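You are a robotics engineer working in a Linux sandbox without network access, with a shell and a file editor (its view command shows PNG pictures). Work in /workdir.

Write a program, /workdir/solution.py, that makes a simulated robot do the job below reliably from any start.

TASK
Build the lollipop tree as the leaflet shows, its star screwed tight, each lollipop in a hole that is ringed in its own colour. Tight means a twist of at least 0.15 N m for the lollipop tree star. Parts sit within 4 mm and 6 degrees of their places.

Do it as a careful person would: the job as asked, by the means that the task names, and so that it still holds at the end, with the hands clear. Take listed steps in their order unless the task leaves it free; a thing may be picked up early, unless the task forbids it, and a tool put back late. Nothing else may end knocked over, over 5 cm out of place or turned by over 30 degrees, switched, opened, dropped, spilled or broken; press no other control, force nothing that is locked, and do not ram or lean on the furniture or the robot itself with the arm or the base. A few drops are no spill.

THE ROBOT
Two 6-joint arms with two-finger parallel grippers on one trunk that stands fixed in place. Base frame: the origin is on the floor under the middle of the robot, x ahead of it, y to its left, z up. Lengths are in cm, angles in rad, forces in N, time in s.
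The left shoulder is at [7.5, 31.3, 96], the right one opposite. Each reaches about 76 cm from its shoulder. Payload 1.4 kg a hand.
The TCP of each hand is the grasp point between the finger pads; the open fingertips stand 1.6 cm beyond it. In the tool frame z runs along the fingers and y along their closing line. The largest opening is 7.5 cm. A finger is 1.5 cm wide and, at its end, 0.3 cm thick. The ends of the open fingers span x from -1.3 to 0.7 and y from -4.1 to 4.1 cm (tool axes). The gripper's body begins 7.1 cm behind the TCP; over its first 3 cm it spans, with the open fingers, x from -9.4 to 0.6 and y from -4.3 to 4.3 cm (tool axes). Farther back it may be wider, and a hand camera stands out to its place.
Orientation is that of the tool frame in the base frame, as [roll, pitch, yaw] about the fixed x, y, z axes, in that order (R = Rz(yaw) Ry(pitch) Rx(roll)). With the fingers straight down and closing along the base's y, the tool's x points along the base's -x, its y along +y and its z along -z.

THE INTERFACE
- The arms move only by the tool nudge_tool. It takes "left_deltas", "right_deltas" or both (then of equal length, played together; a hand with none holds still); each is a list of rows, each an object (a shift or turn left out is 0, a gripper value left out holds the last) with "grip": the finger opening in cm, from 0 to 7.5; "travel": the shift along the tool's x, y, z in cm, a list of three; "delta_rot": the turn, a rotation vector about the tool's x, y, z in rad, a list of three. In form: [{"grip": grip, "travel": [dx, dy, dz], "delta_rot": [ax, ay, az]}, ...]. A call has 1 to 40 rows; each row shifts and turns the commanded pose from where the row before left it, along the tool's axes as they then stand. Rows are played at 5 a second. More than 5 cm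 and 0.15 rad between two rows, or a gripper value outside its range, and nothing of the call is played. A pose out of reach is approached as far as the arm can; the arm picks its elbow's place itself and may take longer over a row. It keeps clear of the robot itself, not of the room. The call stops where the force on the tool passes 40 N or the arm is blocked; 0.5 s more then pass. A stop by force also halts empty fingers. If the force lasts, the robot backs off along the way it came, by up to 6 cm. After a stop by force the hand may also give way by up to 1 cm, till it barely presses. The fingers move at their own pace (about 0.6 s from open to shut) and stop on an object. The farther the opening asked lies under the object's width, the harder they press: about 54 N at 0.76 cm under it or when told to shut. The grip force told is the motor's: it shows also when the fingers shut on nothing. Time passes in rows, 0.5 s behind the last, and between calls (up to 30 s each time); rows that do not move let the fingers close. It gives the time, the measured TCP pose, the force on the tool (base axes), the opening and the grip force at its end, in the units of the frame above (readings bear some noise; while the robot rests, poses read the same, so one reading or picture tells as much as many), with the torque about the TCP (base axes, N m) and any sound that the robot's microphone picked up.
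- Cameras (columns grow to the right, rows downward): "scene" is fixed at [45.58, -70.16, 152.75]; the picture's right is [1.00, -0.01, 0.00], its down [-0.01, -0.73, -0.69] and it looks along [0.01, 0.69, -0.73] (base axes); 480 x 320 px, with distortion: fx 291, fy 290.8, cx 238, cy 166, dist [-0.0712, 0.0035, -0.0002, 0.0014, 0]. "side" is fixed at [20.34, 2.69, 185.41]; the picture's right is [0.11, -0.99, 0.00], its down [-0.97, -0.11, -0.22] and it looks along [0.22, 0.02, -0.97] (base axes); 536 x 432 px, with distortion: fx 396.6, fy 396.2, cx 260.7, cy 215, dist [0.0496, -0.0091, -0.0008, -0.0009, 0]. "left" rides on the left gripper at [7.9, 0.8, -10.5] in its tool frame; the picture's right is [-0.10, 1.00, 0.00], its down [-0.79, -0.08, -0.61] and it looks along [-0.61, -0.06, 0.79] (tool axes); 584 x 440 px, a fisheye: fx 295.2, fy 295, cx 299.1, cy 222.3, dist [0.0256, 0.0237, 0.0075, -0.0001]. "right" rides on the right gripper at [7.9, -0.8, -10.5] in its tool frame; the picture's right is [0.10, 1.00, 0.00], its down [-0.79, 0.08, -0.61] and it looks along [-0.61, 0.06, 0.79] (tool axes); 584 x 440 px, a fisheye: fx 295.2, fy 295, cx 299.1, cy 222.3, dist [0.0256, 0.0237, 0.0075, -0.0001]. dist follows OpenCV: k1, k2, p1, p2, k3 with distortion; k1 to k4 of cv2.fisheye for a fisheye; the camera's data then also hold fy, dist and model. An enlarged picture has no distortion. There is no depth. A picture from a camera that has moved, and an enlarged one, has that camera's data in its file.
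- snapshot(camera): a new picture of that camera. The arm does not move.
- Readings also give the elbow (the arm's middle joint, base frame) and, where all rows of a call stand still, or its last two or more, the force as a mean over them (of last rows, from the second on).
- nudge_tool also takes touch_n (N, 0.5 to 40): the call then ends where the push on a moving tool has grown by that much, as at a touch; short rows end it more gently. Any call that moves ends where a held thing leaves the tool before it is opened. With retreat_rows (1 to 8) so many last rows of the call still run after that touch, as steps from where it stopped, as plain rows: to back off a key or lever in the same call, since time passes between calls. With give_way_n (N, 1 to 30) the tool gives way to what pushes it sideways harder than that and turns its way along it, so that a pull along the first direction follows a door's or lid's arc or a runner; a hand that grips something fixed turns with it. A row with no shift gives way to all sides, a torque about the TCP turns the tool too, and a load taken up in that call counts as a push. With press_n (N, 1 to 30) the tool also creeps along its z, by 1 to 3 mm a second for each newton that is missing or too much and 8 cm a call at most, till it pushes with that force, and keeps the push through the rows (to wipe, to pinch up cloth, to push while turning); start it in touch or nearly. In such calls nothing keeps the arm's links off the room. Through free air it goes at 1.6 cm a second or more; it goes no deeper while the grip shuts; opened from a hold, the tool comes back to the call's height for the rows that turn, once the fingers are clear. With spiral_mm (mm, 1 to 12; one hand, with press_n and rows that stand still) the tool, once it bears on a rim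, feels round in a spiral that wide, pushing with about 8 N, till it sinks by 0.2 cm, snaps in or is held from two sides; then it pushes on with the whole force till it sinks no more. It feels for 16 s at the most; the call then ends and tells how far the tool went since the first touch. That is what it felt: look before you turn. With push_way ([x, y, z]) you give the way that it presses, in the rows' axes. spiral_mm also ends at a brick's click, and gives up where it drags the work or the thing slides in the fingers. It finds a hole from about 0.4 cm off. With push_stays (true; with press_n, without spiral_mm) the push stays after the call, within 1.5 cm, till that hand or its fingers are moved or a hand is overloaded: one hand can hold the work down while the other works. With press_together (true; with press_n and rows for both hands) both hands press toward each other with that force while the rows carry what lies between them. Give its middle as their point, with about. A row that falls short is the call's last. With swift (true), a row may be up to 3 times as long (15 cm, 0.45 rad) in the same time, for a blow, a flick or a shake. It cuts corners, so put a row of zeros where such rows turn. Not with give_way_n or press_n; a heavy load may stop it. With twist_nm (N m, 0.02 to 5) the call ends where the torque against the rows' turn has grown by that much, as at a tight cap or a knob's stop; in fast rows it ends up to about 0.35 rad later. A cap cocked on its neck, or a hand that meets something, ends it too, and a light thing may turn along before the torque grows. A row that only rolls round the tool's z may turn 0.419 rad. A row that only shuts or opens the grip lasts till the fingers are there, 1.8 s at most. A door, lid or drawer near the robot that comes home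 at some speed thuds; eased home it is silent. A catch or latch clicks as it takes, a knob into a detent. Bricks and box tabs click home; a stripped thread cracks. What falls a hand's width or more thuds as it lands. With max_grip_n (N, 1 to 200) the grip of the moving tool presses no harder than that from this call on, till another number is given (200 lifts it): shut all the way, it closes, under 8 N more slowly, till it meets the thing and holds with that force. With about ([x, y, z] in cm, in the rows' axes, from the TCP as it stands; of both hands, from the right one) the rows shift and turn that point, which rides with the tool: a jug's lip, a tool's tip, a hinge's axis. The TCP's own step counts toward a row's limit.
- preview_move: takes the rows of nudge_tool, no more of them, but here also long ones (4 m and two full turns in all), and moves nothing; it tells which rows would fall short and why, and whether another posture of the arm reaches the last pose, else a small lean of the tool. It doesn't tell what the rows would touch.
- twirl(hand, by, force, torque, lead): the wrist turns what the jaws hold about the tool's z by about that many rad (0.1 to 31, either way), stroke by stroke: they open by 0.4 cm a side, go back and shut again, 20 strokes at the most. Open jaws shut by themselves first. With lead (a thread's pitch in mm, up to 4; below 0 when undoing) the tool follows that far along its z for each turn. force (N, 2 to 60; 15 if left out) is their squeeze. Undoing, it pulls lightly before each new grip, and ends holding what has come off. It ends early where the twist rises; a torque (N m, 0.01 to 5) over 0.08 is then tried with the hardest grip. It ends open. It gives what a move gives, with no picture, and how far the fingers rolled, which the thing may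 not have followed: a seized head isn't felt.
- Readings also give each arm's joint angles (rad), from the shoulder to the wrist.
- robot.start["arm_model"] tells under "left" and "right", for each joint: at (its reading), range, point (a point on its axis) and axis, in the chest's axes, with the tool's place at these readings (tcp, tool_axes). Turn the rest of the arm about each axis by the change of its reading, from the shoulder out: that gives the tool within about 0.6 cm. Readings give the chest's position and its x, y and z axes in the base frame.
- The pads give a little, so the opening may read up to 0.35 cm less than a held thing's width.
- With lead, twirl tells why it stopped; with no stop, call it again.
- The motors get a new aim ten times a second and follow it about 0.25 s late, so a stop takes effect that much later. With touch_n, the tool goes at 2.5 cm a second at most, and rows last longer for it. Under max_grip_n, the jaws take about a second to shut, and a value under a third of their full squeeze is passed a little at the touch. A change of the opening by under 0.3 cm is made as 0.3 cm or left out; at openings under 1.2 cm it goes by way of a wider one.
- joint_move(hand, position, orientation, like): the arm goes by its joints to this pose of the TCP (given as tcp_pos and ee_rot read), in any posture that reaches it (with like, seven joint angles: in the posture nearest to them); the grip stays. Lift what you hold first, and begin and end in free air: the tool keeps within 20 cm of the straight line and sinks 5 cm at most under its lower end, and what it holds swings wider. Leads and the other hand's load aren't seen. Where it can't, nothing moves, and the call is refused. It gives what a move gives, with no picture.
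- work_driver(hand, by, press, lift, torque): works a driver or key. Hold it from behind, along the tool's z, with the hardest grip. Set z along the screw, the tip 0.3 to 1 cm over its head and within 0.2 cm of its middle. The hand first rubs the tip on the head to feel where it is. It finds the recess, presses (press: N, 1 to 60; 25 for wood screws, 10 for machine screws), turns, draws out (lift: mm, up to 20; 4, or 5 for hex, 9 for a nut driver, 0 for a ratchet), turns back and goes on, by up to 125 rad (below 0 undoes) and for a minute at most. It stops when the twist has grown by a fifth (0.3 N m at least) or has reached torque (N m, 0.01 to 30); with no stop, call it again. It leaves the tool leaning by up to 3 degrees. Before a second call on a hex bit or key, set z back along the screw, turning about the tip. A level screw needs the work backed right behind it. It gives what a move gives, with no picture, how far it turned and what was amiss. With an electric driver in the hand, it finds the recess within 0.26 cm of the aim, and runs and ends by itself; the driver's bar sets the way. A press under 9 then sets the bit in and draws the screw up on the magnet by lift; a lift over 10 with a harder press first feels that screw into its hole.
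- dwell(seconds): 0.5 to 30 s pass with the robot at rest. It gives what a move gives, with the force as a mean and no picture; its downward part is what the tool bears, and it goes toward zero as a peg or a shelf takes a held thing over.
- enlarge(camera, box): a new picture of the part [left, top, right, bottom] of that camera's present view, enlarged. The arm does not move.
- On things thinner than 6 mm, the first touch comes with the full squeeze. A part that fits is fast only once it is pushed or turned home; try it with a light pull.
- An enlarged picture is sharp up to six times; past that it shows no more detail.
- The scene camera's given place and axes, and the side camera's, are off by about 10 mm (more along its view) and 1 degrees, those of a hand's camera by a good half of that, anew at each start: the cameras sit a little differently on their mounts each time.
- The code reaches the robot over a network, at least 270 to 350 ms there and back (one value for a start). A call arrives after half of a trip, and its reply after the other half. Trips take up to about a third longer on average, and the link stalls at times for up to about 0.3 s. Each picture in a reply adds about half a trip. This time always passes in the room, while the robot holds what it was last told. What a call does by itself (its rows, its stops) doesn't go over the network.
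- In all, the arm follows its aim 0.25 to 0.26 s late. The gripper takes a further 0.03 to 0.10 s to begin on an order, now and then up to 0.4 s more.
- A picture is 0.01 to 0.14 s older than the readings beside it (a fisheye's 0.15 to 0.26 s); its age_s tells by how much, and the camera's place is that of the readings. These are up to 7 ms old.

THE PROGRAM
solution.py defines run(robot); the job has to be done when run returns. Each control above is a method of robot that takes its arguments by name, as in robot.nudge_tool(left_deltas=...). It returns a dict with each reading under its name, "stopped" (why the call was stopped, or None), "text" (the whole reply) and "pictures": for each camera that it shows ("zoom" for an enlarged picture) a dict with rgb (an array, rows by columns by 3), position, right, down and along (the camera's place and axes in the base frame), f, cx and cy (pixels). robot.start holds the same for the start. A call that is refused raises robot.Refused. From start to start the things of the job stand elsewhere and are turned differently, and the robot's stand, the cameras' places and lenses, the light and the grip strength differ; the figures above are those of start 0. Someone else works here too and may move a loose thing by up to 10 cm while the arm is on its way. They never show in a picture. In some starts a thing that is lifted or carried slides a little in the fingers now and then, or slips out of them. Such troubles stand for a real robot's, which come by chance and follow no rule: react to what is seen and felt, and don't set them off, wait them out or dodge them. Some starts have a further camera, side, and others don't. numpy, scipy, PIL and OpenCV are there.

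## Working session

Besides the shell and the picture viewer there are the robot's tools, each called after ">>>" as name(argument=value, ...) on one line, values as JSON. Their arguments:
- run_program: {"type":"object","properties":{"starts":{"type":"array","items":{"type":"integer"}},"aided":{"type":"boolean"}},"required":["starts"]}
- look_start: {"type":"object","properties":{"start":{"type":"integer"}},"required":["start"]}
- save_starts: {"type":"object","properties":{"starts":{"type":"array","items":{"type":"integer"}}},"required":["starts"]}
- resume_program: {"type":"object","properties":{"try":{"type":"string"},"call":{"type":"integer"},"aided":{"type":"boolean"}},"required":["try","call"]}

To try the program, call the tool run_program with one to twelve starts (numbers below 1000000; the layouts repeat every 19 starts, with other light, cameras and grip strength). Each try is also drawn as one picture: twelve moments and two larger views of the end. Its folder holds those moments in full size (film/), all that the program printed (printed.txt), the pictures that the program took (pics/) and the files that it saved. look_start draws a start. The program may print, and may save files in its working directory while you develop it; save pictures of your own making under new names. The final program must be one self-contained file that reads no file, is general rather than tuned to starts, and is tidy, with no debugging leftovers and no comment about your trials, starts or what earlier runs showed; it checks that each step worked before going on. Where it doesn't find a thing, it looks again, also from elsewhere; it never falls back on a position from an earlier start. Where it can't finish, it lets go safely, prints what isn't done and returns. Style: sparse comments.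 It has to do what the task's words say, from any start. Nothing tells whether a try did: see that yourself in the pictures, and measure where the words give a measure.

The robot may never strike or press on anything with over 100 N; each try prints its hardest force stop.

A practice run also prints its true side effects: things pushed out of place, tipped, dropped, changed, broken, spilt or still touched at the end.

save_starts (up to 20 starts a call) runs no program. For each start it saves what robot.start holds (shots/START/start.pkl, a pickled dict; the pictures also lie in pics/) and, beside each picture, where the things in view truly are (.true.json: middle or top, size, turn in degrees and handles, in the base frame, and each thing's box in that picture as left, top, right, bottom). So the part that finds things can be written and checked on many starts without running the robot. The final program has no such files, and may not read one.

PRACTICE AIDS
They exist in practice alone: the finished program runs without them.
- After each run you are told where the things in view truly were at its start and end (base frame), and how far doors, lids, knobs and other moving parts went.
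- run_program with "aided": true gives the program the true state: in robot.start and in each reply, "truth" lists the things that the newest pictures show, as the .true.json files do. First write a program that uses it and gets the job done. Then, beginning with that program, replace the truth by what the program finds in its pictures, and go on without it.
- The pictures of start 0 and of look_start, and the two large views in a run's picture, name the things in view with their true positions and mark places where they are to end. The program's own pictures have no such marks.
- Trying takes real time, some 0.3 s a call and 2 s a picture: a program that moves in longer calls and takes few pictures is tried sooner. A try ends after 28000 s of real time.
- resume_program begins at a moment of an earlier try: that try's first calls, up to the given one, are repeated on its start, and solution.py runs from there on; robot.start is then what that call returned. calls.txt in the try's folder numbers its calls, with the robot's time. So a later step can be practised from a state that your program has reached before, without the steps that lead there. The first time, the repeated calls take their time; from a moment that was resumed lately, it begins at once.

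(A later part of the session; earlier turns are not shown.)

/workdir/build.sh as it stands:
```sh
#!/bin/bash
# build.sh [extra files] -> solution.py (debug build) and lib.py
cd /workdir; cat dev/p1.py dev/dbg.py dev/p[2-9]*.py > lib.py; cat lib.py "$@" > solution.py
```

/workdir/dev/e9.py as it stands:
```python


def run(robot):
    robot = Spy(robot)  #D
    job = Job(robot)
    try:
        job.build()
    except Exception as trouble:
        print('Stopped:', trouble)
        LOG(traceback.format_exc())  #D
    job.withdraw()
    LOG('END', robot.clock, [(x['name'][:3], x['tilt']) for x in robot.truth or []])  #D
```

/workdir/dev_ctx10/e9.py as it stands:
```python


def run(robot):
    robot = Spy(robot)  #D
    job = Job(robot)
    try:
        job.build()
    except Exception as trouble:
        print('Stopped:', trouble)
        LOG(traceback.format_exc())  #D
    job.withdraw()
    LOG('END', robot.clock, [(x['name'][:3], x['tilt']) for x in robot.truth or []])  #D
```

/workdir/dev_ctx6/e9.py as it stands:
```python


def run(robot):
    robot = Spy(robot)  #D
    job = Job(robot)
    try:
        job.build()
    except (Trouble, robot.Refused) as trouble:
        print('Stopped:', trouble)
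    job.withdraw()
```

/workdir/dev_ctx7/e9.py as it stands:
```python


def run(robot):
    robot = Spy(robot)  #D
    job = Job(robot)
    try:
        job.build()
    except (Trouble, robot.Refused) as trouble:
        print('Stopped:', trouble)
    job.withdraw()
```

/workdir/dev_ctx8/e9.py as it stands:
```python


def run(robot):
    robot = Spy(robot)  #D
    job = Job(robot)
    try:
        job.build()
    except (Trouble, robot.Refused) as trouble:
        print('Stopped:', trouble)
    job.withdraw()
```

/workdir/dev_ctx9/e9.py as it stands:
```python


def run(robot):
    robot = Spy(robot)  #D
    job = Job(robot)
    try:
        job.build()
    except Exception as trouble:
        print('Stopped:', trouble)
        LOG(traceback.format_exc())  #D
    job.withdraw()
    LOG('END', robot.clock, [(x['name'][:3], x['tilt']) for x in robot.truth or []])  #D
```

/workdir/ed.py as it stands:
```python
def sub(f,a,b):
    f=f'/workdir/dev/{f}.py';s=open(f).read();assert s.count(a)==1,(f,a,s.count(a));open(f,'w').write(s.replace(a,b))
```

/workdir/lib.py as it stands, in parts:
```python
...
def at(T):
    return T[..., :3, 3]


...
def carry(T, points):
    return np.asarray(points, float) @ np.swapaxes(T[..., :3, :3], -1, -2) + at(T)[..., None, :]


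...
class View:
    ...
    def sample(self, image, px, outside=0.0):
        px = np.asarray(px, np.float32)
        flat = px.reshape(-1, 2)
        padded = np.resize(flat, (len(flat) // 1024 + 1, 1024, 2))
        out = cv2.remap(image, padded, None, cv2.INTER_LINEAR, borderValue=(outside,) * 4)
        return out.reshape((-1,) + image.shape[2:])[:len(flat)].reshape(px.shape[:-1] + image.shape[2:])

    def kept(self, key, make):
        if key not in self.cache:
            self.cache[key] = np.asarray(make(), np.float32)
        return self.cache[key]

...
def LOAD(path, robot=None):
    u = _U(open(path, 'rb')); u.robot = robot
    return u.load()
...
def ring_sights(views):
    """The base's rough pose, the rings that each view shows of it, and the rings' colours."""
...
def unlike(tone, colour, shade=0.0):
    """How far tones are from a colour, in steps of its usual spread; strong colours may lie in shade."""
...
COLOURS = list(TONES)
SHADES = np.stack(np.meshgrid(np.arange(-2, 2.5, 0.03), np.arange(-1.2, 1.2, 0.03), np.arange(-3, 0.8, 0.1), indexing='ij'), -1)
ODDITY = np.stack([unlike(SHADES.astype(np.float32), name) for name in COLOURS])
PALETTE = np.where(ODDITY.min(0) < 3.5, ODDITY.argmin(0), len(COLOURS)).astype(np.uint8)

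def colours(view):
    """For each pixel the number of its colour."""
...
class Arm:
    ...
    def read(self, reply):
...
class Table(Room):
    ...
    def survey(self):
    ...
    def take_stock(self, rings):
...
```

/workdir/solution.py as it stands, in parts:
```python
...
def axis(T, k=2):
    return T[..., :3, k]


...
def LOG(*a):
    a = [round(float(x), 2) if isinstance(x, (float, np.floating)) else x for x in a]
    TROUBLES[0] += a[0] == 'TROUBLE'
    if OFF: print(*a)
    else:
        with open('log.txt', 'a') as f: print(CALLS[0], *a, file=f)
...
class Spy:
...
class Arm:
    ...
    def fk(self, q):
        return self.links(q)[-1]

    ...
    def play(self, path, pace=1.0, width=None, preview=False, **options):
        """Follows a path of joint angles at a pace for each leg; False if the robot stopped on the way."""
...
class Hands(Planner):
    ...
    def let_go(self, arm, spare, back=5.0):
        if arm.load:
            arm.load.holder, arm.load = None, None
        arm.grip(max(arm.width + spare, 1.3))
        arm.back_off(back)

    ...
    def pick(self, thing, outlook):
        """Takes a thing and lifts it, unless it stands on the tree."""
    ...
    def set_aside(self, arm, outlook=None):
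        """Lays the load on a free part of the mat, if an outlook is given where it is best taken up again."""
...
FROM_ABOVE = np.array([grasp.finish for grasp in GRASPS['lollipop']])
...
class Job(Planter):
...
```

```bash
cd /workdir; cat dev/p2c.py
```

```text
# ---------------------------------------------------------------- finding the parts

SWEETS = ['red', 'orange', 'green', 'blue', 'purple', 'pink']
PAINT = {'trunk': 'wood', 'tier': 'white', 'bead': 'teal', 'star': 'yellow'}
MIDDLE = {'lollipop': 0, 'trunk': BODY / 2, 'tier': DISC, 'bead': BEAD / 2, 'star': 2.3}


class Thing:
    def __init__(self, kind, T, colour=None):
        self.kind, self.T, self.colour = kind, T, colour or PAINT[kind]
        self.name, self.label = f'{colour} {kind}' if colour else kind, colour or kind
        self.pieces = [(self.colour if c is None else c, points) for c, points in SHAPES[kind]]
        self.holder, self.placed, self.failures = None, False, []

    @property
    def middle(self):
        return at(self.T) + MIDDLE[self.kind] * axis(self.T)

    @property
    def upright(self):
        return axis(self.T)[2] > 0.97 and not self.holder

    def showing(self, views):
        """The nearest views that show this thing's colour where it is taken to be."""
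        def shows(view):
            patch = view.project(carry(frame(self.middle, self.middle - at(view.T)), circle(8, 0.7)))
            return np.mean((unlike(view.sample(view.tone, patch), self.colour) < 2.5) * view.sample(unhidden(view), patch)) > 0.4

        return sorted([v for v in views if norm(at(v.T) - self.middle) < 55 and shows(v)], key=lambda v: norm(at(v.T) - self.middle))[:6]


def woodiness(view):
    def grade():
        u, v = view.tone[..., 0], view.tone[..., 1]
        return np.clip((u - 0.42) / 0.13, 0, 1) * (u < 0.9) * (np.abs(v - 0.2 * u) < 0.09)

    return view.kept('woodiness', grade)


class Census:
    """For each cell of a box of space, the share of the views that show each colour there."""
    STEP = 0.6

    def __init__(self, views, low, high):
        self.low, self.views = np.array(low), views
        axes = [np.arange(a, b, self.STEP, dtype=np.float32) for a, b in zip(low, high)]
        cells = np.stack(grid(*axes), 1)
        counts = np.zeros((len(COLOURS) + 2, len(cells)), np.float32)
        for view in views:
            near = np.flatnonzero(norm(cells - at(view.T)) < 48)
            px = np.rint(view.project(cells[near]))
            clear = view.sample(unhidden(view), px) > 0.5
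            near, px = near[clear], px[clear]
            counts[view.sample(colours(view), px).astype(int), near] += 1
            counts[-1, near] += view.sample(woodiness(view), px)
        self.shares = (counts / np.maximum(counts[:-1].sum(0) + 0.5, 3)).reshape([-1] + [len(a) for a in axes])

    def share(self, colour):
        return self.shares[-1 if colour == 'wood' else COLOURS.index(colour)]

    def peaks(self, colour, least, apart, most):
        level = ndimage.gaussian_filter(self.share(colour), 1.0, mode='constant')
        tops = np.argwhere((level > least) & (level == ndimage.maximum_filter(level, 3)))
        found = []
        for point in tops[np.argsort(-level[tuple(tops.T)])] * self.STEP + self.low:
            if len(found) < most and all(norm(point - p) > apart for p in found):
                found.append(point)
        return found

    def filled(self, colour, points):
        return ndimage.map_coordinates(self.share(colour), np.moveaxis((points - self.low) / self.STEP, -1, 0), order=1).mean(-1)


def stick_direction(views, colour, ball, ways):
    """Of the given directions from the ball, the one in which the views show a stick."""
    score = np.zeros(len(ways))
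    for view in views:
        def ridge():
            blue = np.log(view.smooth[..., 2])
            crest = cv2.morphologyEx(blue, cv2.MORPH_TOPHAT, cv2.getStructuringElement(cv2.MORPH_ELLIPSE, (15, 15)))
            return cv2.GaussianBlur(np.clip(crest / 0.3, 0, 1) * (norm(view.tone[..., :2]) < 0.3), (0, 0), 1.2)

        shaft = view.project(ball + ways[:, None] * np.linspace(NECK + 0.2, TIP - 0.2, 14)[:, None])
        length = np.sin(angle(ways, ball - at(view.T)))
        score += view.sample(view.kept('ridge', ridge), shaft).mean(1) * np.minimum(2 * length, 1)
        score += 0.3 * view.sample(painted(view, colour), view.project(ball + 1.8 * ways)) * (length > 0.75)
    return ways[np.argmax(score)]


def round_spots(view, colour):
    """Where balls of a colour would be that look like the round spots of this view."""
    def search():
        mask = ndimage.binary_fill_holes(cv2.morphologyEx(painted(view, colour), cv2.MORPH_CLOSE, np.ones((3, 3))) > 0)
        depth = cv2.distanceTransform(mask.astype(np.uint8), cv2.DIST_L2, cv2.DIST_MASK_PRECISE)
        peaks = np.argwhere((depth > 4) & (depth == cv2.dilate(depth, np.ones((11, 11)))))[:, ::-1]
        spots = []
        for px in peaks:
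            E = frame(at(view.T), view.ray(px))
            cone = np.linspace(0.5, 1.7, 31) * depth[px[1], px[0]] / view.f[0]
            rays = unit(circle(24)[:, None] * cone[:, None] + Z)
            line = view.project(carry(E, rays))
            inside = view.sample(mask.astype(np.float32), line) > 0.5
            end = inside.argmin(1)
            good = ~inside.all(1) & (end > 0) & (view.sample(unhidden(view), line[np.arange(24), (end + 4).clip(0, 30)]) > 0.5)
            rim, weight = rays[np.arange(24), end], good * 1.0
            for _ in range(6):
                m = np.linalg.lstsq(rim * weight[:, None], weight, rcond=None)[0]
                radius = np.arccos(1 / max(norm(m), 1 + 1e-6))
                off = angle(rim, m) / radius - 1
                weight = good / (1 + (off / 0.05) ** 2)
            centre = carry(E, [unit(m) * 0.965 * BALL / np.sin(radius)])[0]
            if (good & (np.abs(off) < 0.08)).sum() >= 13 and all(angle(centre - at(E), s - at(E)) > radius for s in spots):
                spots.append(centre)
        return carry(inv(view.T), np.reshape(spots, (-1, 3)))

    return carry(view.T, view.kept('spots ' + colour, search))


def find_balls(views, colour):
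    """Centres of balls that at least two views agree on, each with those views."""
    spots = [(v, p) for v in views for p in round_spots(v, colour) if norm(p - at(v.T)) < 60]
    if not spots:
        return []
    centres, eyes = np.array([p for _, p in spots]), np.array([at(v.T) for v, _ in spots])
    rays, far = unit(centres - eyes), norm(centres - eyes)[:, None, None]
    lengthwise = rays[:, :, None] * rays[:, None]
    trust = (np.eye(3) - lengthwise) / (0.1 + 0.004 * far) ** 2 + lengthwise / (0.002 * far ** 2 + 0.02 * far) ** 2
    blend = lambda w: np.linalg.solve(np.tensordot(w, trust, 1), np.tensordot(w, trust @ centres[..., None], 1))[..., 0]
    free, found = np.ones(len(spots), bool), []
    i, j = np.triu_indices(len(spots))
    guesses = blend(np.eye(len(spots))[i] + np.eye(len(spots))[j])
    off = guesses[:, None] - centres
    misfit = np.einsum('gsi,sij,gsj->gs', off, trust, off)
    while True:
        gain = np.maximum(10 - misfit, 0) * free
        members = gain[np.argmax(gain.sum(1))] > 0
        if gain.sum(1).max() < 13:
            return found
        ball = blend(members * 1.0)
        if np.median(far[members, 0, 0] / norm(ball - eyes[members])) < 1.2:
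            found.append((ball, [spots[k][0] for k in np.flatnonzero(members)]))
        free &= ~members


def lollipop_at(views, colour, ball, shown, ways):
    near = [v for v in views if norm(at(v.T) - ball) < 48]
    thing = Thing('lollipop', frame(ball, -stick_direction(near, colour, ball, ways)), colour)
    shown = sorted(shown, key=lambda v: norm(at(v.T) - ball))[:5]
    pieces = thing.pieces + [('white', tube(STICK, -TIP, -NECK, 12))]
    thing.T, thing.quality = fit(shown, pieces, thing.T, [0.3, 0.3, 0.3, 0.05, 0.05, 1e-3], (0.3, 0.15, 0.1))
    if thing.upright:
        thing.T = pose(at(thing.T))
    return thing


def best_fit(kind, views, guesses):
    """The thing at the best of the guessed poses after fitting, or None."""
    best = None
    for T in guesses:
        thing = Thing(kind, T)
        shown = thing.showing(views)
        if len(shown) >= 2:
            thing.T, thing.quality = fit(shown, thing.pieces, T, [0.4] * 3 + [0.12, 0.12, 0.3], (0.5, 0.4, 0.3, 0.2, 0.15, 0.1))
            LOG('      guess', kind, thing.middle, axis(thing.T), thing.quality) if OFF == '2' else 0  #D
            if thing.quality > (best.quality if best else 0.25):
                best = thing
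    return best


def trunk_likeness(views, T):
    """How well the views show the edges of a trunk's body, square ends and rod at each of the poses."""
    along = np.array([0.5, 2.2, 3.9, 5.6, 7.3, -0.9, 8.4, 9.3, 10.2, 11.6, 12.6, 13.6])
    radius = np.array([1.5] * 5 + [0.8] * 4 + [0.3] * 3)
    offsets = np.stack([np.maximum(radius - 0.4, 0), radius + 0.4], 1)[:, None] * np.array([[1], [-1]])
    spine = at(T)[:, None] + along[:, None] * axis(T)[:, None]
    score, weight = np.zeros(spine.shape[:2]), np.zeros(spine.shape[:2])
    for view in views:
        k = np.flatnonzero((norm(spine[:, 3] - at(view.T)) < 45) & (view.sample(unhidden(view), view.project(spine[:, 3])) > 0.5))
        if len(k):
            across = np.cross(axis(T)[k], unit(spine[k, 3] - at(view.T)))
            px = view.project(spine[k])[:, :, None, None]
            px = px + (view.project(spine[k] + unit(across)[:, None])[:, :, None, None] - px) * offsets[..., None]
            inner, outer = np.moveaxis(view.sample(view.tone, px), -2, 0)
            suits = np.where(along[:, None] > SHAFT, inner[..., 0] < 0.3, (unlike(inner, 'wood') < 2) & (inner[..., 0] > outer[..., 0]))
            seen = view.sample(unhidden(view), px[:, :, 0, 0]) * np.clip(norm(across) * 4 - 1, 0, 1)[:, None]
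            score[k] += seen * (suits * np.tanh(norm((inner - outer) * [1, 1, 0.4]) / 0.12)).mean(-1)
            weight[k] += seen
    parts = [score[:, k].sum(1) / (weight[:, k].sum(1) + 3) + 0.02 for k in (np.s_[:5], np.s_[5:9], np.s_[9:])]
    return np.prod(parts, 0) ** (1 / 3)


def find_trunk(census, floor):
    """The trunk, standing or lying."""
    random = np.random.default_rng(0)
    cells = np.argwhere(census.share('wood').max(2) > 0.3) * census.STEP + census.low[:2]
    core = np.vstack([circle(3, 0.7, z) for z in np.linspace(1, BODY - 1, 4)])
    guesses = []
    for ways, heights, most in ([Z], (1.0, 1.8), 1500), (circle(48), (1.1,), 12000):
        spots = np.vstack([np.c_[cells, np.full(len(cells), floor + z)] for z in heights])
        T = np.concatenate([frame(spots - BODY / 2 * way * [1, 1, 0], way) for way in ways])
        fill = census.filled('wood', carry(T, core))
        T = T[np.argsort(-fill)[:min(most, (fill > 0.25).sum())]]
        T = T[np.argsort(-trunk_likeness(census.views, T))[:15]]
        for size in (0.4, 0.3, 0.2, 0.15) if len(T) else ():
            tries = T[:, None] @ twist(np.r_[[np.zeros(6)], random.normal(0, size, (30, 6)) * [1, 1, 1.5, 0.15, 0.15, 0]])
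            score = trunk_likeness(census.views, tries.reshape(-1, 4, 4)).reshape(len(T), -1)
            T = tries[np.arange(len(T)), score.argmax(1)]
        guesses += list(zip(score.max(1), T)) if len(T) else []
    LOG('      trunk', [(round(g[0], 2), at(g[1]), axis(g[1])) for g in sorted(guesses, key=lambda g: -g[0])[:30:14]]) if OFF == '2' else 0  #D
    best = [T for score, T in sorted(guesses, key=lambda g: -g[0])[:1] if score > 0.3]
    return best_fit('trunk', census.views, [T @ turn(Z, roll) for T in best for roll in np.arange(3) * PI / 6])


def extents(view, colour, point):
    """Directions across the view, and how far the coloured patch at the point reaches in each."""
    steps = np.arange(-5.5, 5.5, 0.1)
    plane = np.stack([*np.meshgrid(steps, steps), np.zeros((len(steps),) * 2)], -1)
    E = frame(point, point - at(view.T))
    px = view.project(carry(E, plane))
    tone = view.sample(view.tone, px) * [1, 1, 0] + np.multiply(TONES[colour], Z)
    labels = ndimage.label(ndimage.binary_opening(unlike(tone, colour) < 2.3))[0]
    middle = np.bincount(labels[norm(plane) < 1.2], minlength=2)[1:]
    patch = labels == middle.argmax() + 1
    if not middle.max():
        return np.zeros((0, 4))
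    cut = ndimage.binary_dilation(view.sample(unhidden(view), px) < 0.5, iterations=3, border_value=1)[patch]
    reach = plane[patch] @ circle(16).T
    return np.c_[circle(16) @ E[:3, :3].T, reach.max(0) + 0.1][~cut[reach.argmax(0)]]


def find_small(census, kind):
    """The bead or the star, in any attitude."""
    thing = Thing(kind, pose())
    corners = np.vstack([p[::len(p) // 32 + 1] for _, p in thing.pieces]) - MIDDLE[kind] * Z
    turns = (frame([0, 0, 0], directions(300))[:, None] @ turn(Z, np.arange(0, PI, PI / 10 if kind == 'star' else 4))).reshape(-1, 4, 4)
    guesses = []
    for point in census.peaks(thing.colour, 0.3, 4, 3):
        views = Thing(kind, pose(point - MIDDLE[kind] * Z)).showing(census.views)
        seen = np.vstack([extents(v, thing.colour, point) for v in views] + [np.zeros((0, 4))])
        if len(seen) < 20:
            continue
        ways = seen[:, :3]
        short = seen[:, 3] - (carry(turns, corners) @ ways.T).max(1)
        weight = np.ones_like(short)
        for _ in range(4):
            shift = np.linalg.solve(ways.T * weight[:, None] @ ways + 0.01 * np.eye(3), ((weight * short) @ ways)[..., None])[..., 0]
            weight = 1 / (1 + ((short - shift @ ways.T) / 0.2) ** 2)
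        guesses += [pose(point + shift[k]) @ turns[k] @ pose(-MIDDLE[kind] * Z) for k in np.argsort(-weight.sum(1))[:2]]
        guesses += [pose(point + shift[np.argmax(weight.sum(1))] - BEAD / 2 * Z)] * (kind == 'bead')
    thing = best_fit(kind, census.views, guesses)
    if thing and kind == 'bead' and axis(thing.T)[2] < 0:
        thing.T = thing.T @ pose(BEAD * Z) @ turn(X, PI)
    return thing


def fit_rings(views, T, holes, spread, limits=(1.0, 0.3, 0.15)):
    """The pose near T at which the holes suit the rings in the views, and how many rings were matched."""
    sights = []
    for view in views:
        points = carry(T, holes)
        scale = view.f[0] / norm(points - at(view.T))
        marks = ring_marks(view, min(2.6 * scale.max(), 150))
        if marks:
            sights.append((view, np.array([m[0] for m in marks]), scale))
    start, x, count = T, np.zeros(6), 0
    for limit in limits:
        pairs = []
        for view, px, scale in sights:
            gap = norm(view.project(carry(T, holes))[:, None] - px) / scale[:, None]
            seen = gap.min(1) < limit
            pairs.append((view, holes[seen], px[gap.argmin(1)[seen]], scale[seen, None]))
        count = sum(len(p[1]) for p in pairs)
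        miss = lambda x: np.concatenate([((v.project(carry(start @ twist(x), h)) - px) / s).ravel() / 0.03 for v, h, px, s in pairs] + [x / spread])
        x = least_squares(miss, x, loss='soft_l1').x
        T = start @ twist(x)
    return T, count


def find_tier(views, level):
    """The tier from its pink rings, which lie near the given height."""
    guesses = []
    for view in views:
        marks = [m[0] for m in ring_marks(view, 37) if min(m[1], key=m[1].get) == 'pink' and view.ray(m[0])[2] < -0.4]
        for a, b, c in itertools.permutations(view.on_level(np.reshape(marks, (-1, 2)), level), 3):
            if abs(norm(a - c) - 9.2) < 1.3 and norm((a + c) / 2 + np.cross(Z, a - c) / 2 - b) < 1:
                guesses.append(frame((a + c) / 2 - DISC * Z, Z, a - c) @ turn(Z, PI / 4))
    guesses = np.reshape(guesses, (-1, 4, 4))
    while len(guesses):
        alike = norm(at(guesses)[:, None] - at(guesses)) < 1.5
        best = np.argmax(alike.sum(1))
        near = sorted([v for v in views if v.sample(painted(v, 'pink'), v.project(carry(guesses[best], TIER_HOLES + 0.6 * X))).sum() > 1.5],
                      key=lambda v: norm(at(v.T) - at(guesses[best])))[:5]
        T, count = fit_rings(near, guesses[best], TIER_HOLES, [1, 1, 1, 0.1, 0.1, 0.2], (1.5, 0.7, 0.5))
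        LOG('      tier', at(T), axis(T), count, len(near)) if OFF == '2' else 0  #D
        if count >= 6 and axis(T)[2] > 0.9:
            return Thing('tier', T)
        guesses = guesses[~alike[best]]
    return None
```

```bash
cd /workdir; for r in 058_start5 058_start10 057_start0; do ls -l --time-style=+%H:%M runs/$r/at*.pkl | awk '{print $6,$7}' | sed 's/runs.*at//; s/.pkl//' | sort | tr '\n' ';'; echo; done; for r in 3 4 8 14 17 18; do ls -l --time-style=+%H:%M runs/058_start$r | awk '{printf "%s %s; ", $6,$7}'; tail -1 runs/058_start$r/log.txt | cut -c1-100; done
cat > t37.py <<'E'
exec(open('tl.py').read())
import resource,time
t,tr=LOAD('runs/058_start4/survey.pkl')
rss=lambda:resource.getrusage(resource.RUSAGE_SELF).ru_maxrss//1024
print('loaded',rss(),len(t.views));t0=time.time()
_,rings,_=ring_sights(t.views[:19])
print('rings',rss())
t.take_stock(rings)
print('stock',rss(),time.time()-t0,len(t.things))
print([(x.name,np.round(at(x.T),2).tolist()) for x in t.things][:6])
E
export OMP_NUM_THREADS=1 OPENBLAS_NUM_THREADS=1; python t37.py
```

```text
02:32 167;02:33 195;02:34 218;02:36 243;02:51 508;02:54 561;02:59 662;03:02 732;03:05 774;03:07 822;03:09 865;03:12 915;03:15 987;03:17 1036;03:18 1065;03:20 1096;03:22 1127;03:26 1198;03:28 1228;03:43 1492;
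02:32 159;02:33 187;02:34 212;02:37 260;02:54 534;02:56 574;03:00 647;03:02 697;03:04 732;03:08 831;03:10 883;03:13 938;03:15 998;03:18 1051;03:20 1086;03:23 1152;03:25 1181;03:27 1225;03:31 1287;03:46 1562;03:57 1727;
00:37 185;00:38 213;00:38 242;00:40 291;00:51 586;00:52 633;00:53 663;00:54 705;00:55 737;00:56 782;00:58 833;01:02 895;01:04 952;01:07 1005;01:09 1061;01:10 1090;01:11 1119;01:14 1192;01:15 1216;01:24 1527;01:27 1627;
 ; 02:17 log.txt; 02:18 pics; 02:16 printed.txt; 02:16 solution.py; 02:18 survey.pkl; 65 calibration 171 0 0.88 [48.76  6.74 77.63 -0.01]
 ; 02:28 log.txt; 02:18 pics; 02:16 printed.txt; 02:16 solution.py; 02:18 survey.pkl; 117 calibration 176 189 0.74 [49.69  2.44 77.2   0.01]
 ; 02:17 log.txt; 02:18 pics; 02:16 printed.txt; 02:16 solution.py; 02:18 survey.pkl; 68 calibration 175 0 0.88 [38.38  1.69 77.61 -0.01]
 ; 02:17 log.txt; 02:18 pics; 02:16 printed.txt; 02:16 solution.py; 02:18 survey.pkl; 68 calibration 175 0 0.89 [46.79  8.22 78.03  0.02]
 ; 02:17 log.txt; 02:18 pics; 02:16 printed.txt; 02:16 solution.py; 02:18 survey.pkl; 65 calibration 175 0 0.73 [43.74  6.49 77.58 -0.01]
 ; 02:18 log.txt; 02:18 pics; 02:16 printed.txt; 02:16 solution.py; 02:18 survey.pkl; 117 calibration 167 212 0.87 [43.82  5.84 77.46 -0.03]
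loaded 241 35
rings 325
calibration 176 189 0.74 [49.69  2.44 77.2   0.01]
stock 977 40.41904425621033 18
[('trunk', [39.01, 20.35, 76.69]), ('tier', [37.52, 30.51, 75.01]), ('bead', [39.42, -15.8, 74.85]), ('star', [45.63, -36.79, 76.5]), ('red lollipop', [64.52, 26.73, 75.2]), ('red lollipop', [70.39, 30.74, 75.31])]
```

```bash
cd /workdir; cat dev/p2b.py | sed -n 60,194p; grep -n "self.views\|census" dev/p[4-9]*.py | cut -c1-140
```

```text
def edges(view, pieces, T, reach):
    """For each outline point that can be seen, the nearest fitting edge within reach cm and how sure it is."""
    points, normal, piece = silhouette(view, pieces, T)
    px = view.project(carry(T, points))
    scale = view.f[0] / norm(carry(T, points) - at(view.T))
    half = int(np.clip(2 * reach * np.median(scale), 4, 80))
    steps = np.arange(-half - 4, half + 5) / 2
    line = px[:, None] + normal[:, None] * steps[:, None]
    rgb, tone = view.sample(view.smooth, line, 1.0), view.sample(view.tone, line, -9.0)
    odd = np.zeros(tone.shape[:2])
    for k in set(piece):
        odd[piece == k] = unlike(tone[piece == k], pieces[k][0], 1.0)
    slope = norm(rgb[:, 6:-2] - rgb[:, 2:-6]) / (norm(rgb).mean(1, keepdims=True) + 40)
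    inner, outer = odd[:, :-8], odd[:, 8:]
    dark = view.sample(unhidden(view), line) < 0.5
    peak = slope >= ndimage.maximum_filter1d(slope, 3, axis=1)
    peak[:, [0, -1]] = False
    fits = peak * np.tanh(slope / 0.12) * np.exp(-(inner / 3) ** 4) * np.clip(0.35 + (outer - inner) / 2, 0, 1) * ~dark[:, 8:]
    row, best = np.arange(len(px)), np.argmax(fits * np.exp(-0.5 * (steps[4:-4] * 2 / half) ** 2), 1).clip(1, 2 * half - 1)
    a, b, c = (slope[row, best + k] for k in (-1, 0, 1))
    shift = steps[4:-4][best] + np.clip((a - c) / (4 * (a - 2 * b + c) - 1e-9), -0.25, 0.25)
    shown = ~dark[:, half] & ~dark[:, half + 8] | (fits[row, best] > 0.3)
    return [v[shown] for v in (points, normal / scale[:, None], px + normal * shift[:, None], fits[row, best])]


def fit(views, pieces, T, spread, reaches=(0.7, 0.6, 0.45, 0.35, 0.25, 0.15, 0.1), pivot=np.eye(4)):
    """The pose near T whose outline suits the views, and the share of the outline that lies on edges.

    spread is the doubt about T along and about the axes of the pivot, a frame fixed in the shape."""
    start, back = T @ pivot, inv(pivot)
    x = np.zeros(6 + 2 * len(views))
    sway = np.r_[spread, np.full(2 * len(views), 0.04)]
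    for reach in reaches:
        sets = [edges(view, pieces, T, reach) for view in views]
        sure = np.concatenate([s[3] for s in sets])
        if not len(sure):
            return T, 0.0

        def miss(x):
            M = start @ twist(x) @ back
            return np.concatenate([((v.project(carry(M, p)) - px) * n).sum(1) + unit(n) @ x[6 + 2 * k:8 + 2 * k]
                                   for k, (v, (p, n, px, _)) in enumerate(zip(views, sets))])

        r = miss(x)
        J = np.stack([(miss(x + d) - r) / 1e-4 for d in np.eye(len(x)) * 1e-4], 1)
        step = np.zeros(len(x))
        for width in (reach, reach / 2, reach / 3, reach / 4):
            weight = sure / (1 + ((r + J @ step) / width) ** 2) ** 2 / (0.05 + reach / 3) ** 2
            step = -np.linalg.solve(J.T * weight @ J + np.diag(sway ** -2), J.T * weight @ r + x / sway ** 2)
        x += step
        T = start @ twist(x) @ back
    return T, float(np.sum((sure > 0.25) & (np.abs(r + J @ step) < 0.08)) / (len(sure) + 5))


def stick_evidence(view, colour, ball, ways, fine):
    """For each direction from the ball, how much the view speaks for a stick that runs and, if fine, ends there."""
    eye = at(view.T)
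    across = unit(np.cross(ways, ball - eye))[:, None]
    length = norm(np.cross(ways, unit(ball + 5 * ways - eye)))

    def look(along, offsets):
        points = ball + ways[:, None] * along[..., None]
        px = view.project(points)
        rays = unit(points - eye)
        beside = norm(np.cross(ball - eye, rays)) > BALL + 0.2
        px = px[:, :, None] + (view.project(points + STICK * across) - px)[:, :, None] * np.array(offsets)[:, None]
        seen = view.sample(unhidden(view), px).min(-1) * (beside | (norm(points - eye) < norm(ball - eye) - 1.5))
        return view.sample(view.smooth, px, 1.0), view.sample(view.tone, px, -9.0), seen, beside

    def contrast(a, b):
        return np.tanh((norm(a - b) / (norm(a + b) / 2 + 60) / 0.07) ** 2)

    rgb, tone, seen, _ = look(np.linspace(NECK + 0.4, TIP - 0.25, 14), [-1.4, -0.7, 0, 0.7, 1.4])
    white = np.exp(-(norm(tone[..., 1:4, :2]).mean(-1) / 0.33) ** 4) * np.clip(tone[..., 1:4, 2].mean(-1) * 3 + 4, 0, 1)
    left, right = contrast(rgb[..., 0, :], rgb[..., 1, :]), contrast(rgb[..., 3, :], rgb[..., 4, :])
    sides = white * (0.25 * (left + right) + 0.5 * np.sqrt(left * right))
    score = 9 * np.sqrt(length) * (seen * (sides - 0.3)).mean(1)
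    _, tone, seen, beside = look(np.array([NECK - 0.15]), [-1.2, 0, 1.2])
    score += (seen * beside)[:, 0] * (3 * np.exp(-(unlike(tone, colour, 1.0) / 3.5) ** 4).mean((1, 2)) - 2)
    if fine:
        bulge = 0.85 * STICK * np.sqrt(1 - length ** 2)
        along = TIP + (bulge[:, None] + np.arange(0.05, -3, -0.1)) / np.maximum(length, 0.2)[:, None]
        rgb, _, seen, _ = look(along, [-0.3, 0.3])
        change = contrast(rgb[:, 1:], rgb[:, :-1]).mean(-1) * seen[:, 1:] * seen[:, :-1] * (along[:, 1:] > NECK + 0.6)
        score += 1.5 * change[:, 0] - 2 * change[:, 2:].max(1) + np.minimum(norm(rgb[:, 0] - rgb[:, 1]).mean(-1) / 300, 0.3) * seen[:, 0]
    return score


def aim_stick(views, pieces, T, sway):
    """The direction of a lollipop's stick that suits the views, and the evidence for it; sway is the doubt about it in T."""
    expected, everyone = -axis(T), range(len(views))

    def centres(way, reaches):
        return [at(fit([view], pieces, frame(ball, -way, axis(T, 0)), BALL_SPREAD, reaches)[0]) for view, ball in zip(views, balls)]

    def best(lead, way, azimuths, slopes, judges=everyone, fine=True):
        E = frame(0 * Z, balls[lead] - at(views[lead].T), way)
        azimuth, slope = grid(azimuths, angle(axis(E), way) + slopes)
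        ways = np.c_[np.sin(slope) * np.cos(azimuth), np.sin(slope) * np.sin(azimuth), np.cos(slope)] @ E[:3, :3].T
        scores = np.array([stick_evidence(views[k], pieces[0][0], balls[k], ways, fine) for k in judges])
        total = scores.sum(0) - np.log1p((angle(ways, expected) / sway) ** 2)
        return total.max(), scores[:, total.argmax()].max(), ways[total.argmax()]

    balls, options, near = [at(T)] * len(views), [], np.arange(-0.03, 0.031, 0.005)
    if len(views) > 1:
        balls = centres(expected, (0.5, 0.3, 0.15, 0.1))
    for lead in everyone:
        evidence, way = 0.0, expected
        for wide in 0.45, PI:
            if evidence < 3:
                _, evidence, way = best(lead, way, np.arange(-wide, wide, 0.012), np.arange(-wide, wide, 0.09 + wide / 30), [lead], False)
        options.append((*best(lead, way, near, np.arange(-0.35, 0.35, 0.005)), lead))
    _, _, way, lead = max(options, key=lambda option: option[0])
    for azimuths, slopes in (near, np.arange(-0.2, 0.2, 0.004)), (0.6 * near, np.arange(-0.05, 0.05, 0.002)):
        balls = centres(way, (0.15, 0.1, 0.08))
        _, evidence, way = best(lead, way, azimuths, slopes)
    return way, evidence


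def locate(views, thing, guesses, spread, pivot, sway=0, more=()):
    """The pose near one of the guesses that suits the views best, and how well the last view shows it; more views help with a stick."""
    fits = [fit(views, thing.pieces, T, spread, pivot=pivot) for T in guesses]
    T, quality = max(fits, key=lambda result: result[1] * (len(edges(views[-1], thing.pieces, result[0], 0.1)[0]) + 5))
    if len(views) > 1:
        quality = fit(views[-1:], thing.pieces, T, [0.05] * 3 + [1e-3] * 3, (0.1,))[1]
    if thing.kind == 'lollipop' and sway and quality > 0.2:
        way, evidence = aim_stick([*more, *views], thing.pieces, T, sway)
        swing = angle(way, -axis(T))
        sure = evidence > (5 if swing > 0.3 else 2 if thing.holder and thing.holder.grasp.zone == 'stick' else 3)
        if sure or evidence > 1.5 and swing < 0.1:
            T = fit(views, thing.pieces, frame(at(T), -way, axis(T, 0)), BALL_SPREAD, (0.15, 0.1, 0.08))[0]
        LOG('      evidence', evidence, np.degrees(swing))  #D
        quality = quality if sure else min(quality, 0.4)
    return T, quality
dev/p5.py:50:    census, base = None, pose()
dev/p5.py:56:        self.views = []
dev/p5.py:66:        self.base, rings, self.ring_colours = ring_sights(self.views)
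dev/p5.py:70:            self.cover(arm, level_grid(self.base @ pose([0, 31 * arm.side, 0]), (-17, 17), (-15, 16), 3).reshape(-1, 3), 8, sel
dev/p5.py:84:        for view in self.views:
dev/p5.py:86:        balls = [b for colour in SWEETS for b in [(colour, *b) for b in find_balls(self.views, colour)] if len(b[2]) > 5]
dev/p5.py:93:        for view in self.views:
dev/p5.py:97:            self.things += self.find(name, self.views)[:WANTED[name]]
dev/p5.py:103:        mat = ndimage.binary_opening(top_view(self.views, points, ['mat'], ['table', 'wood', 'white', 'brown']), iterations=2)
dev/p5.py:111:        for T, (depth, width) in rectangles(top_view(self.views, points, ['white'], ['table', 'wood', 'mat']), points, 40):
dev/p5.py:121:            wooden &= top_view(self.views, points, ['wood', 'table', 'brown'], ['mat', 'dark', 'steel', 'white', 'yellow'], tr
dev/p5.py:140:        if self.census is None or self.census.views is not views:
dev/p5.py:141:            self.census = Census(views, low, high)
dev/p5.py:142:        return [t for t in [find_trunk(self.census, self.floor) if name == 'trunk' else find_small(self.census, name)] if t]
dev/p5.py:161:                        self.views.append(view)
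dev/p5.py:178:            self.views.append(self.look(arm))
dev/p5.py:179:            if spot_base(self.views[-1]):
```

```bash
cd /workdir; cp -r dev dev_ctx11; python - <<'E'
from ed import sub
sub('p1','''import contextlib
import itertools''','''import contextlib
import functools
import itertools''')
sub('p1','''    @property
    def smooth(self):
        return self.kept('smooth', lambda: cv2.GaussianBlur(self.rgb.astype(np.float32), (0, 0), 0.7) + 2)''','''    @property
    @functools.lru_cache(8)
    def smooth(self):
        return cv2.GaussianBlur(self.rgb.astype(np.float32), (0, 0), 0.7) + 2''')
sub('p1','''    def kept(self, key, make):
        if key not in self.cache:
            self.cache[key] = np.asarray(make(), np.float32)''','''    def kept(self, key, make, dtype=np.float32):
        if key not in self.cache:
            self.cache[key] = np.asarray(make(), dtype)''')
sub('p2a',"return view.kept('colours', nearest)","return view.kept('colours', nearest, np.uint8)")
sub('p2a',"return view.kept(colour, lambda: colours(view) == COLOURS.index(colour))","return (colours(view) == COLOURS.index(colour)).astype(np.float32)")
sub('p2c',"counts[view.sample(colours(view), px).astype(int), near] += 1","counts[view.sample(colours(view), px), near] += 1")
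sub('p5',"vote[colours(view).astype(int)]","vote[colours(view)]")
sub('dbg',"'smooth' in o","'tone' in o")
sub('p5',"""        self.take_stock(rings)
""","""        self.take_stock(rings)
        self.views, self.census = [], None
""")
E
./build.sh dev/e9.py
cat > t37.py <<'E'
exec(open('tl.py').read())
import resource,time
rss=lambda:resource.getrusage(resource.RUSAGE_SELF).ru_maxrss//1024
print('start',rss())
t,tr=LOAD('runs/058_start4/survey.pkl')
print('loaded',rss(),len(t.views));t0=time.time()
_,rings,_=ring_sights(t.views[:19])
print('rings',rss())
for n in 'find_balls calibrate top_view find_trunk find_small find_tier lollipop_at'.split():
    def w(f,n):
        def g(*a,**k):
            r0=rss();r=f(*a,**k)
            if rss()>r0+5:print(n,r0,rss())
            return r
        return g
    globals()[n]=w(globals()[n],n)
t.take_stock(rings)
print('stock',rss(),time.time()-t0,len(t.things))
print([(x.name,np.round(at(x.T),2).tolist()) for x in t.things][:6])
E
export OMP_NUM_THREADS=1 OPENBLAS_NUM_THREADS=1; python t37.py
```

```text
start 241
loaded 241 35
rings 324
find_balls 324 381
find_balls 381 396
calibration 176 189 0.74 [49.69  2.44 77.2   0.01]
find_trunk 453 489
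find_small 489 668
stock 668 33.295668840408325 18
[('trunk', [39.01, 20.35, 76.69]), ('tier', [37.52, 30.51, 75.01]), ('bead', [39.42, -15.8, 74.85]), ('star', [45.63, -36.79, 76.5]), ('red lollipop', [64.52, 26.73, 75.2]), ('red lollipop', [70.39, 30.74, 75.31])]
```

```bash
cd /workdir; python - <<'E'
from ed import sub
sub('p2c',"""    guesses = []
    for point in census.peaks""","""    corners, guesses = carry(turns, corners), []
    for point in census.peaks""")
sub('p2c',"short = seen[:, 3] - (carry(turns, corners) @ ways.T).max(1)","short = seen[:, 3] - np.stack([(corners @ way).max(1) for way in ways], 1)")
sub('p2a',"""ODDITY = np.stack([unlike(SHADES.astype(np.float32), name) for name in COLOURS])
PALETTE = np.where(ODDITY.min(0) < 3.5, ODDITY.argmin(0), len(COLOURS)).astype(np.uint8)""","""PALETTE = np.array([np.argmin([*(unlike(layer, name) for name in COLOURS), np.full(layer.shape[:2], 3.5)], 0) for layer in SHADES], np.uint8)""")
E
./build.sh dev/e9.py; export OMP_NUM_THREADS=1 OPENBLAS_NUM_THREADS=1; python t37.py; env | grep -i thread; python -c "
import numpy, cv2; print(cv2.getNumThreads()); import threadpoolctl" 
```

```text
start 124
loaded 137 35
rings 271
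find_balls 271 328
find_balls 328 344
calibration 176 189 0.74 [49.69  2.44 77.2   0.01]
find_trunk 400 436
find_balls 437 447
stock 447 35.4060423374176 18
[('trunk', [39.01, 20.35, 76.69]), ('tier', [37.52, 30.51, 75.01]), ('bead', [39.42, -15.8, 74.85]), ('star', [45.63, -36.79, 76.5]), ('red lollipop', [64.52, 26.73, 75.2]), ('red lollipop', [70.39, 30.74, 75.31])]
OPENBLAS_NUM_THREADS=1
OMP_NUM_THREADS=1
2Traceback (most recent call last):
  File "<string>", line 2, in <module>
    import numpy, cv2; print(cv2.getNumThreads()); import threadpoolctl
                                                   ^^^^^^^^^^^^^^^^^^^^
ModuleNotFoundError: No module named 'threadpoolctl'
```

```bash
cd /workdir; python - <<'E'
from ed import sub
sub('p7','''        thing, start = arm.load, at(arm.T)
        # The shoulder's friction is taken up first, or the wrist would run ahead and wedge the stick.
        arm.play([arm.aim - [0, 0.012, 0, 0, 0, 0]])
        aim = at(arm.fk(arm.aim)) - 0.5 * Z
''','''        thing, start, level = arm.load, at(arm.T), at(arm.fk(arm.aim))[2]
        # The shoulder, which yields most, goes first, or the other joints would run ahead and wedge the stick.
        arm.play([arm.aim - [0, LEAD[0] if thing.kind == 'lollipop' and axis(thing.T)[2] > 0.9 else 0.012, 0, 0, 0, 0]], 0.2)
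        LOG('   led', LEAD[0], at(arm.T) - start, at(arm.bias)) if axis(thing.T)[2] > 0.9 else 0  #D
        aim = np.r_[at(arm.fk(arm.aim))[:2], level]
''')
sub('p7',"class Hands(Planner):","LEAD = [0.04]\nclass Hands(Planner):")
E
cat > dev/e10.py <<'E'


def run(robot):
    robot = Spy(robot)
    job = Job(robot)
    job.survey()
    L = [t for t in job.things if t.kind == 'lollipop' and t.upright]
    for k, t in enumerate(L):
        LEAD[0] = (0.028, 0.045)[k % 2]
        try:
            job.pick(t, dict.fromkeys(job.arms, FROM_ABOVE))
            arm = t.holder
            LOG('TRUTH', [(x['name'][:5], x['centre']) for x in robot.truth if x['name'][:3] in ('tie', 'tru', 'bea')])
            job.set_aside(arm)
        except Exception as e:
            LOG('trouble', repr(e))
            for a in job.arms:
                if a.load: job.let_go(a, 2)
E
./build.sh dev/e10.py; python -c "import os;os.environ['OFF']='1';exec(open('solution.py').read())"
```

```text
(no output)
```

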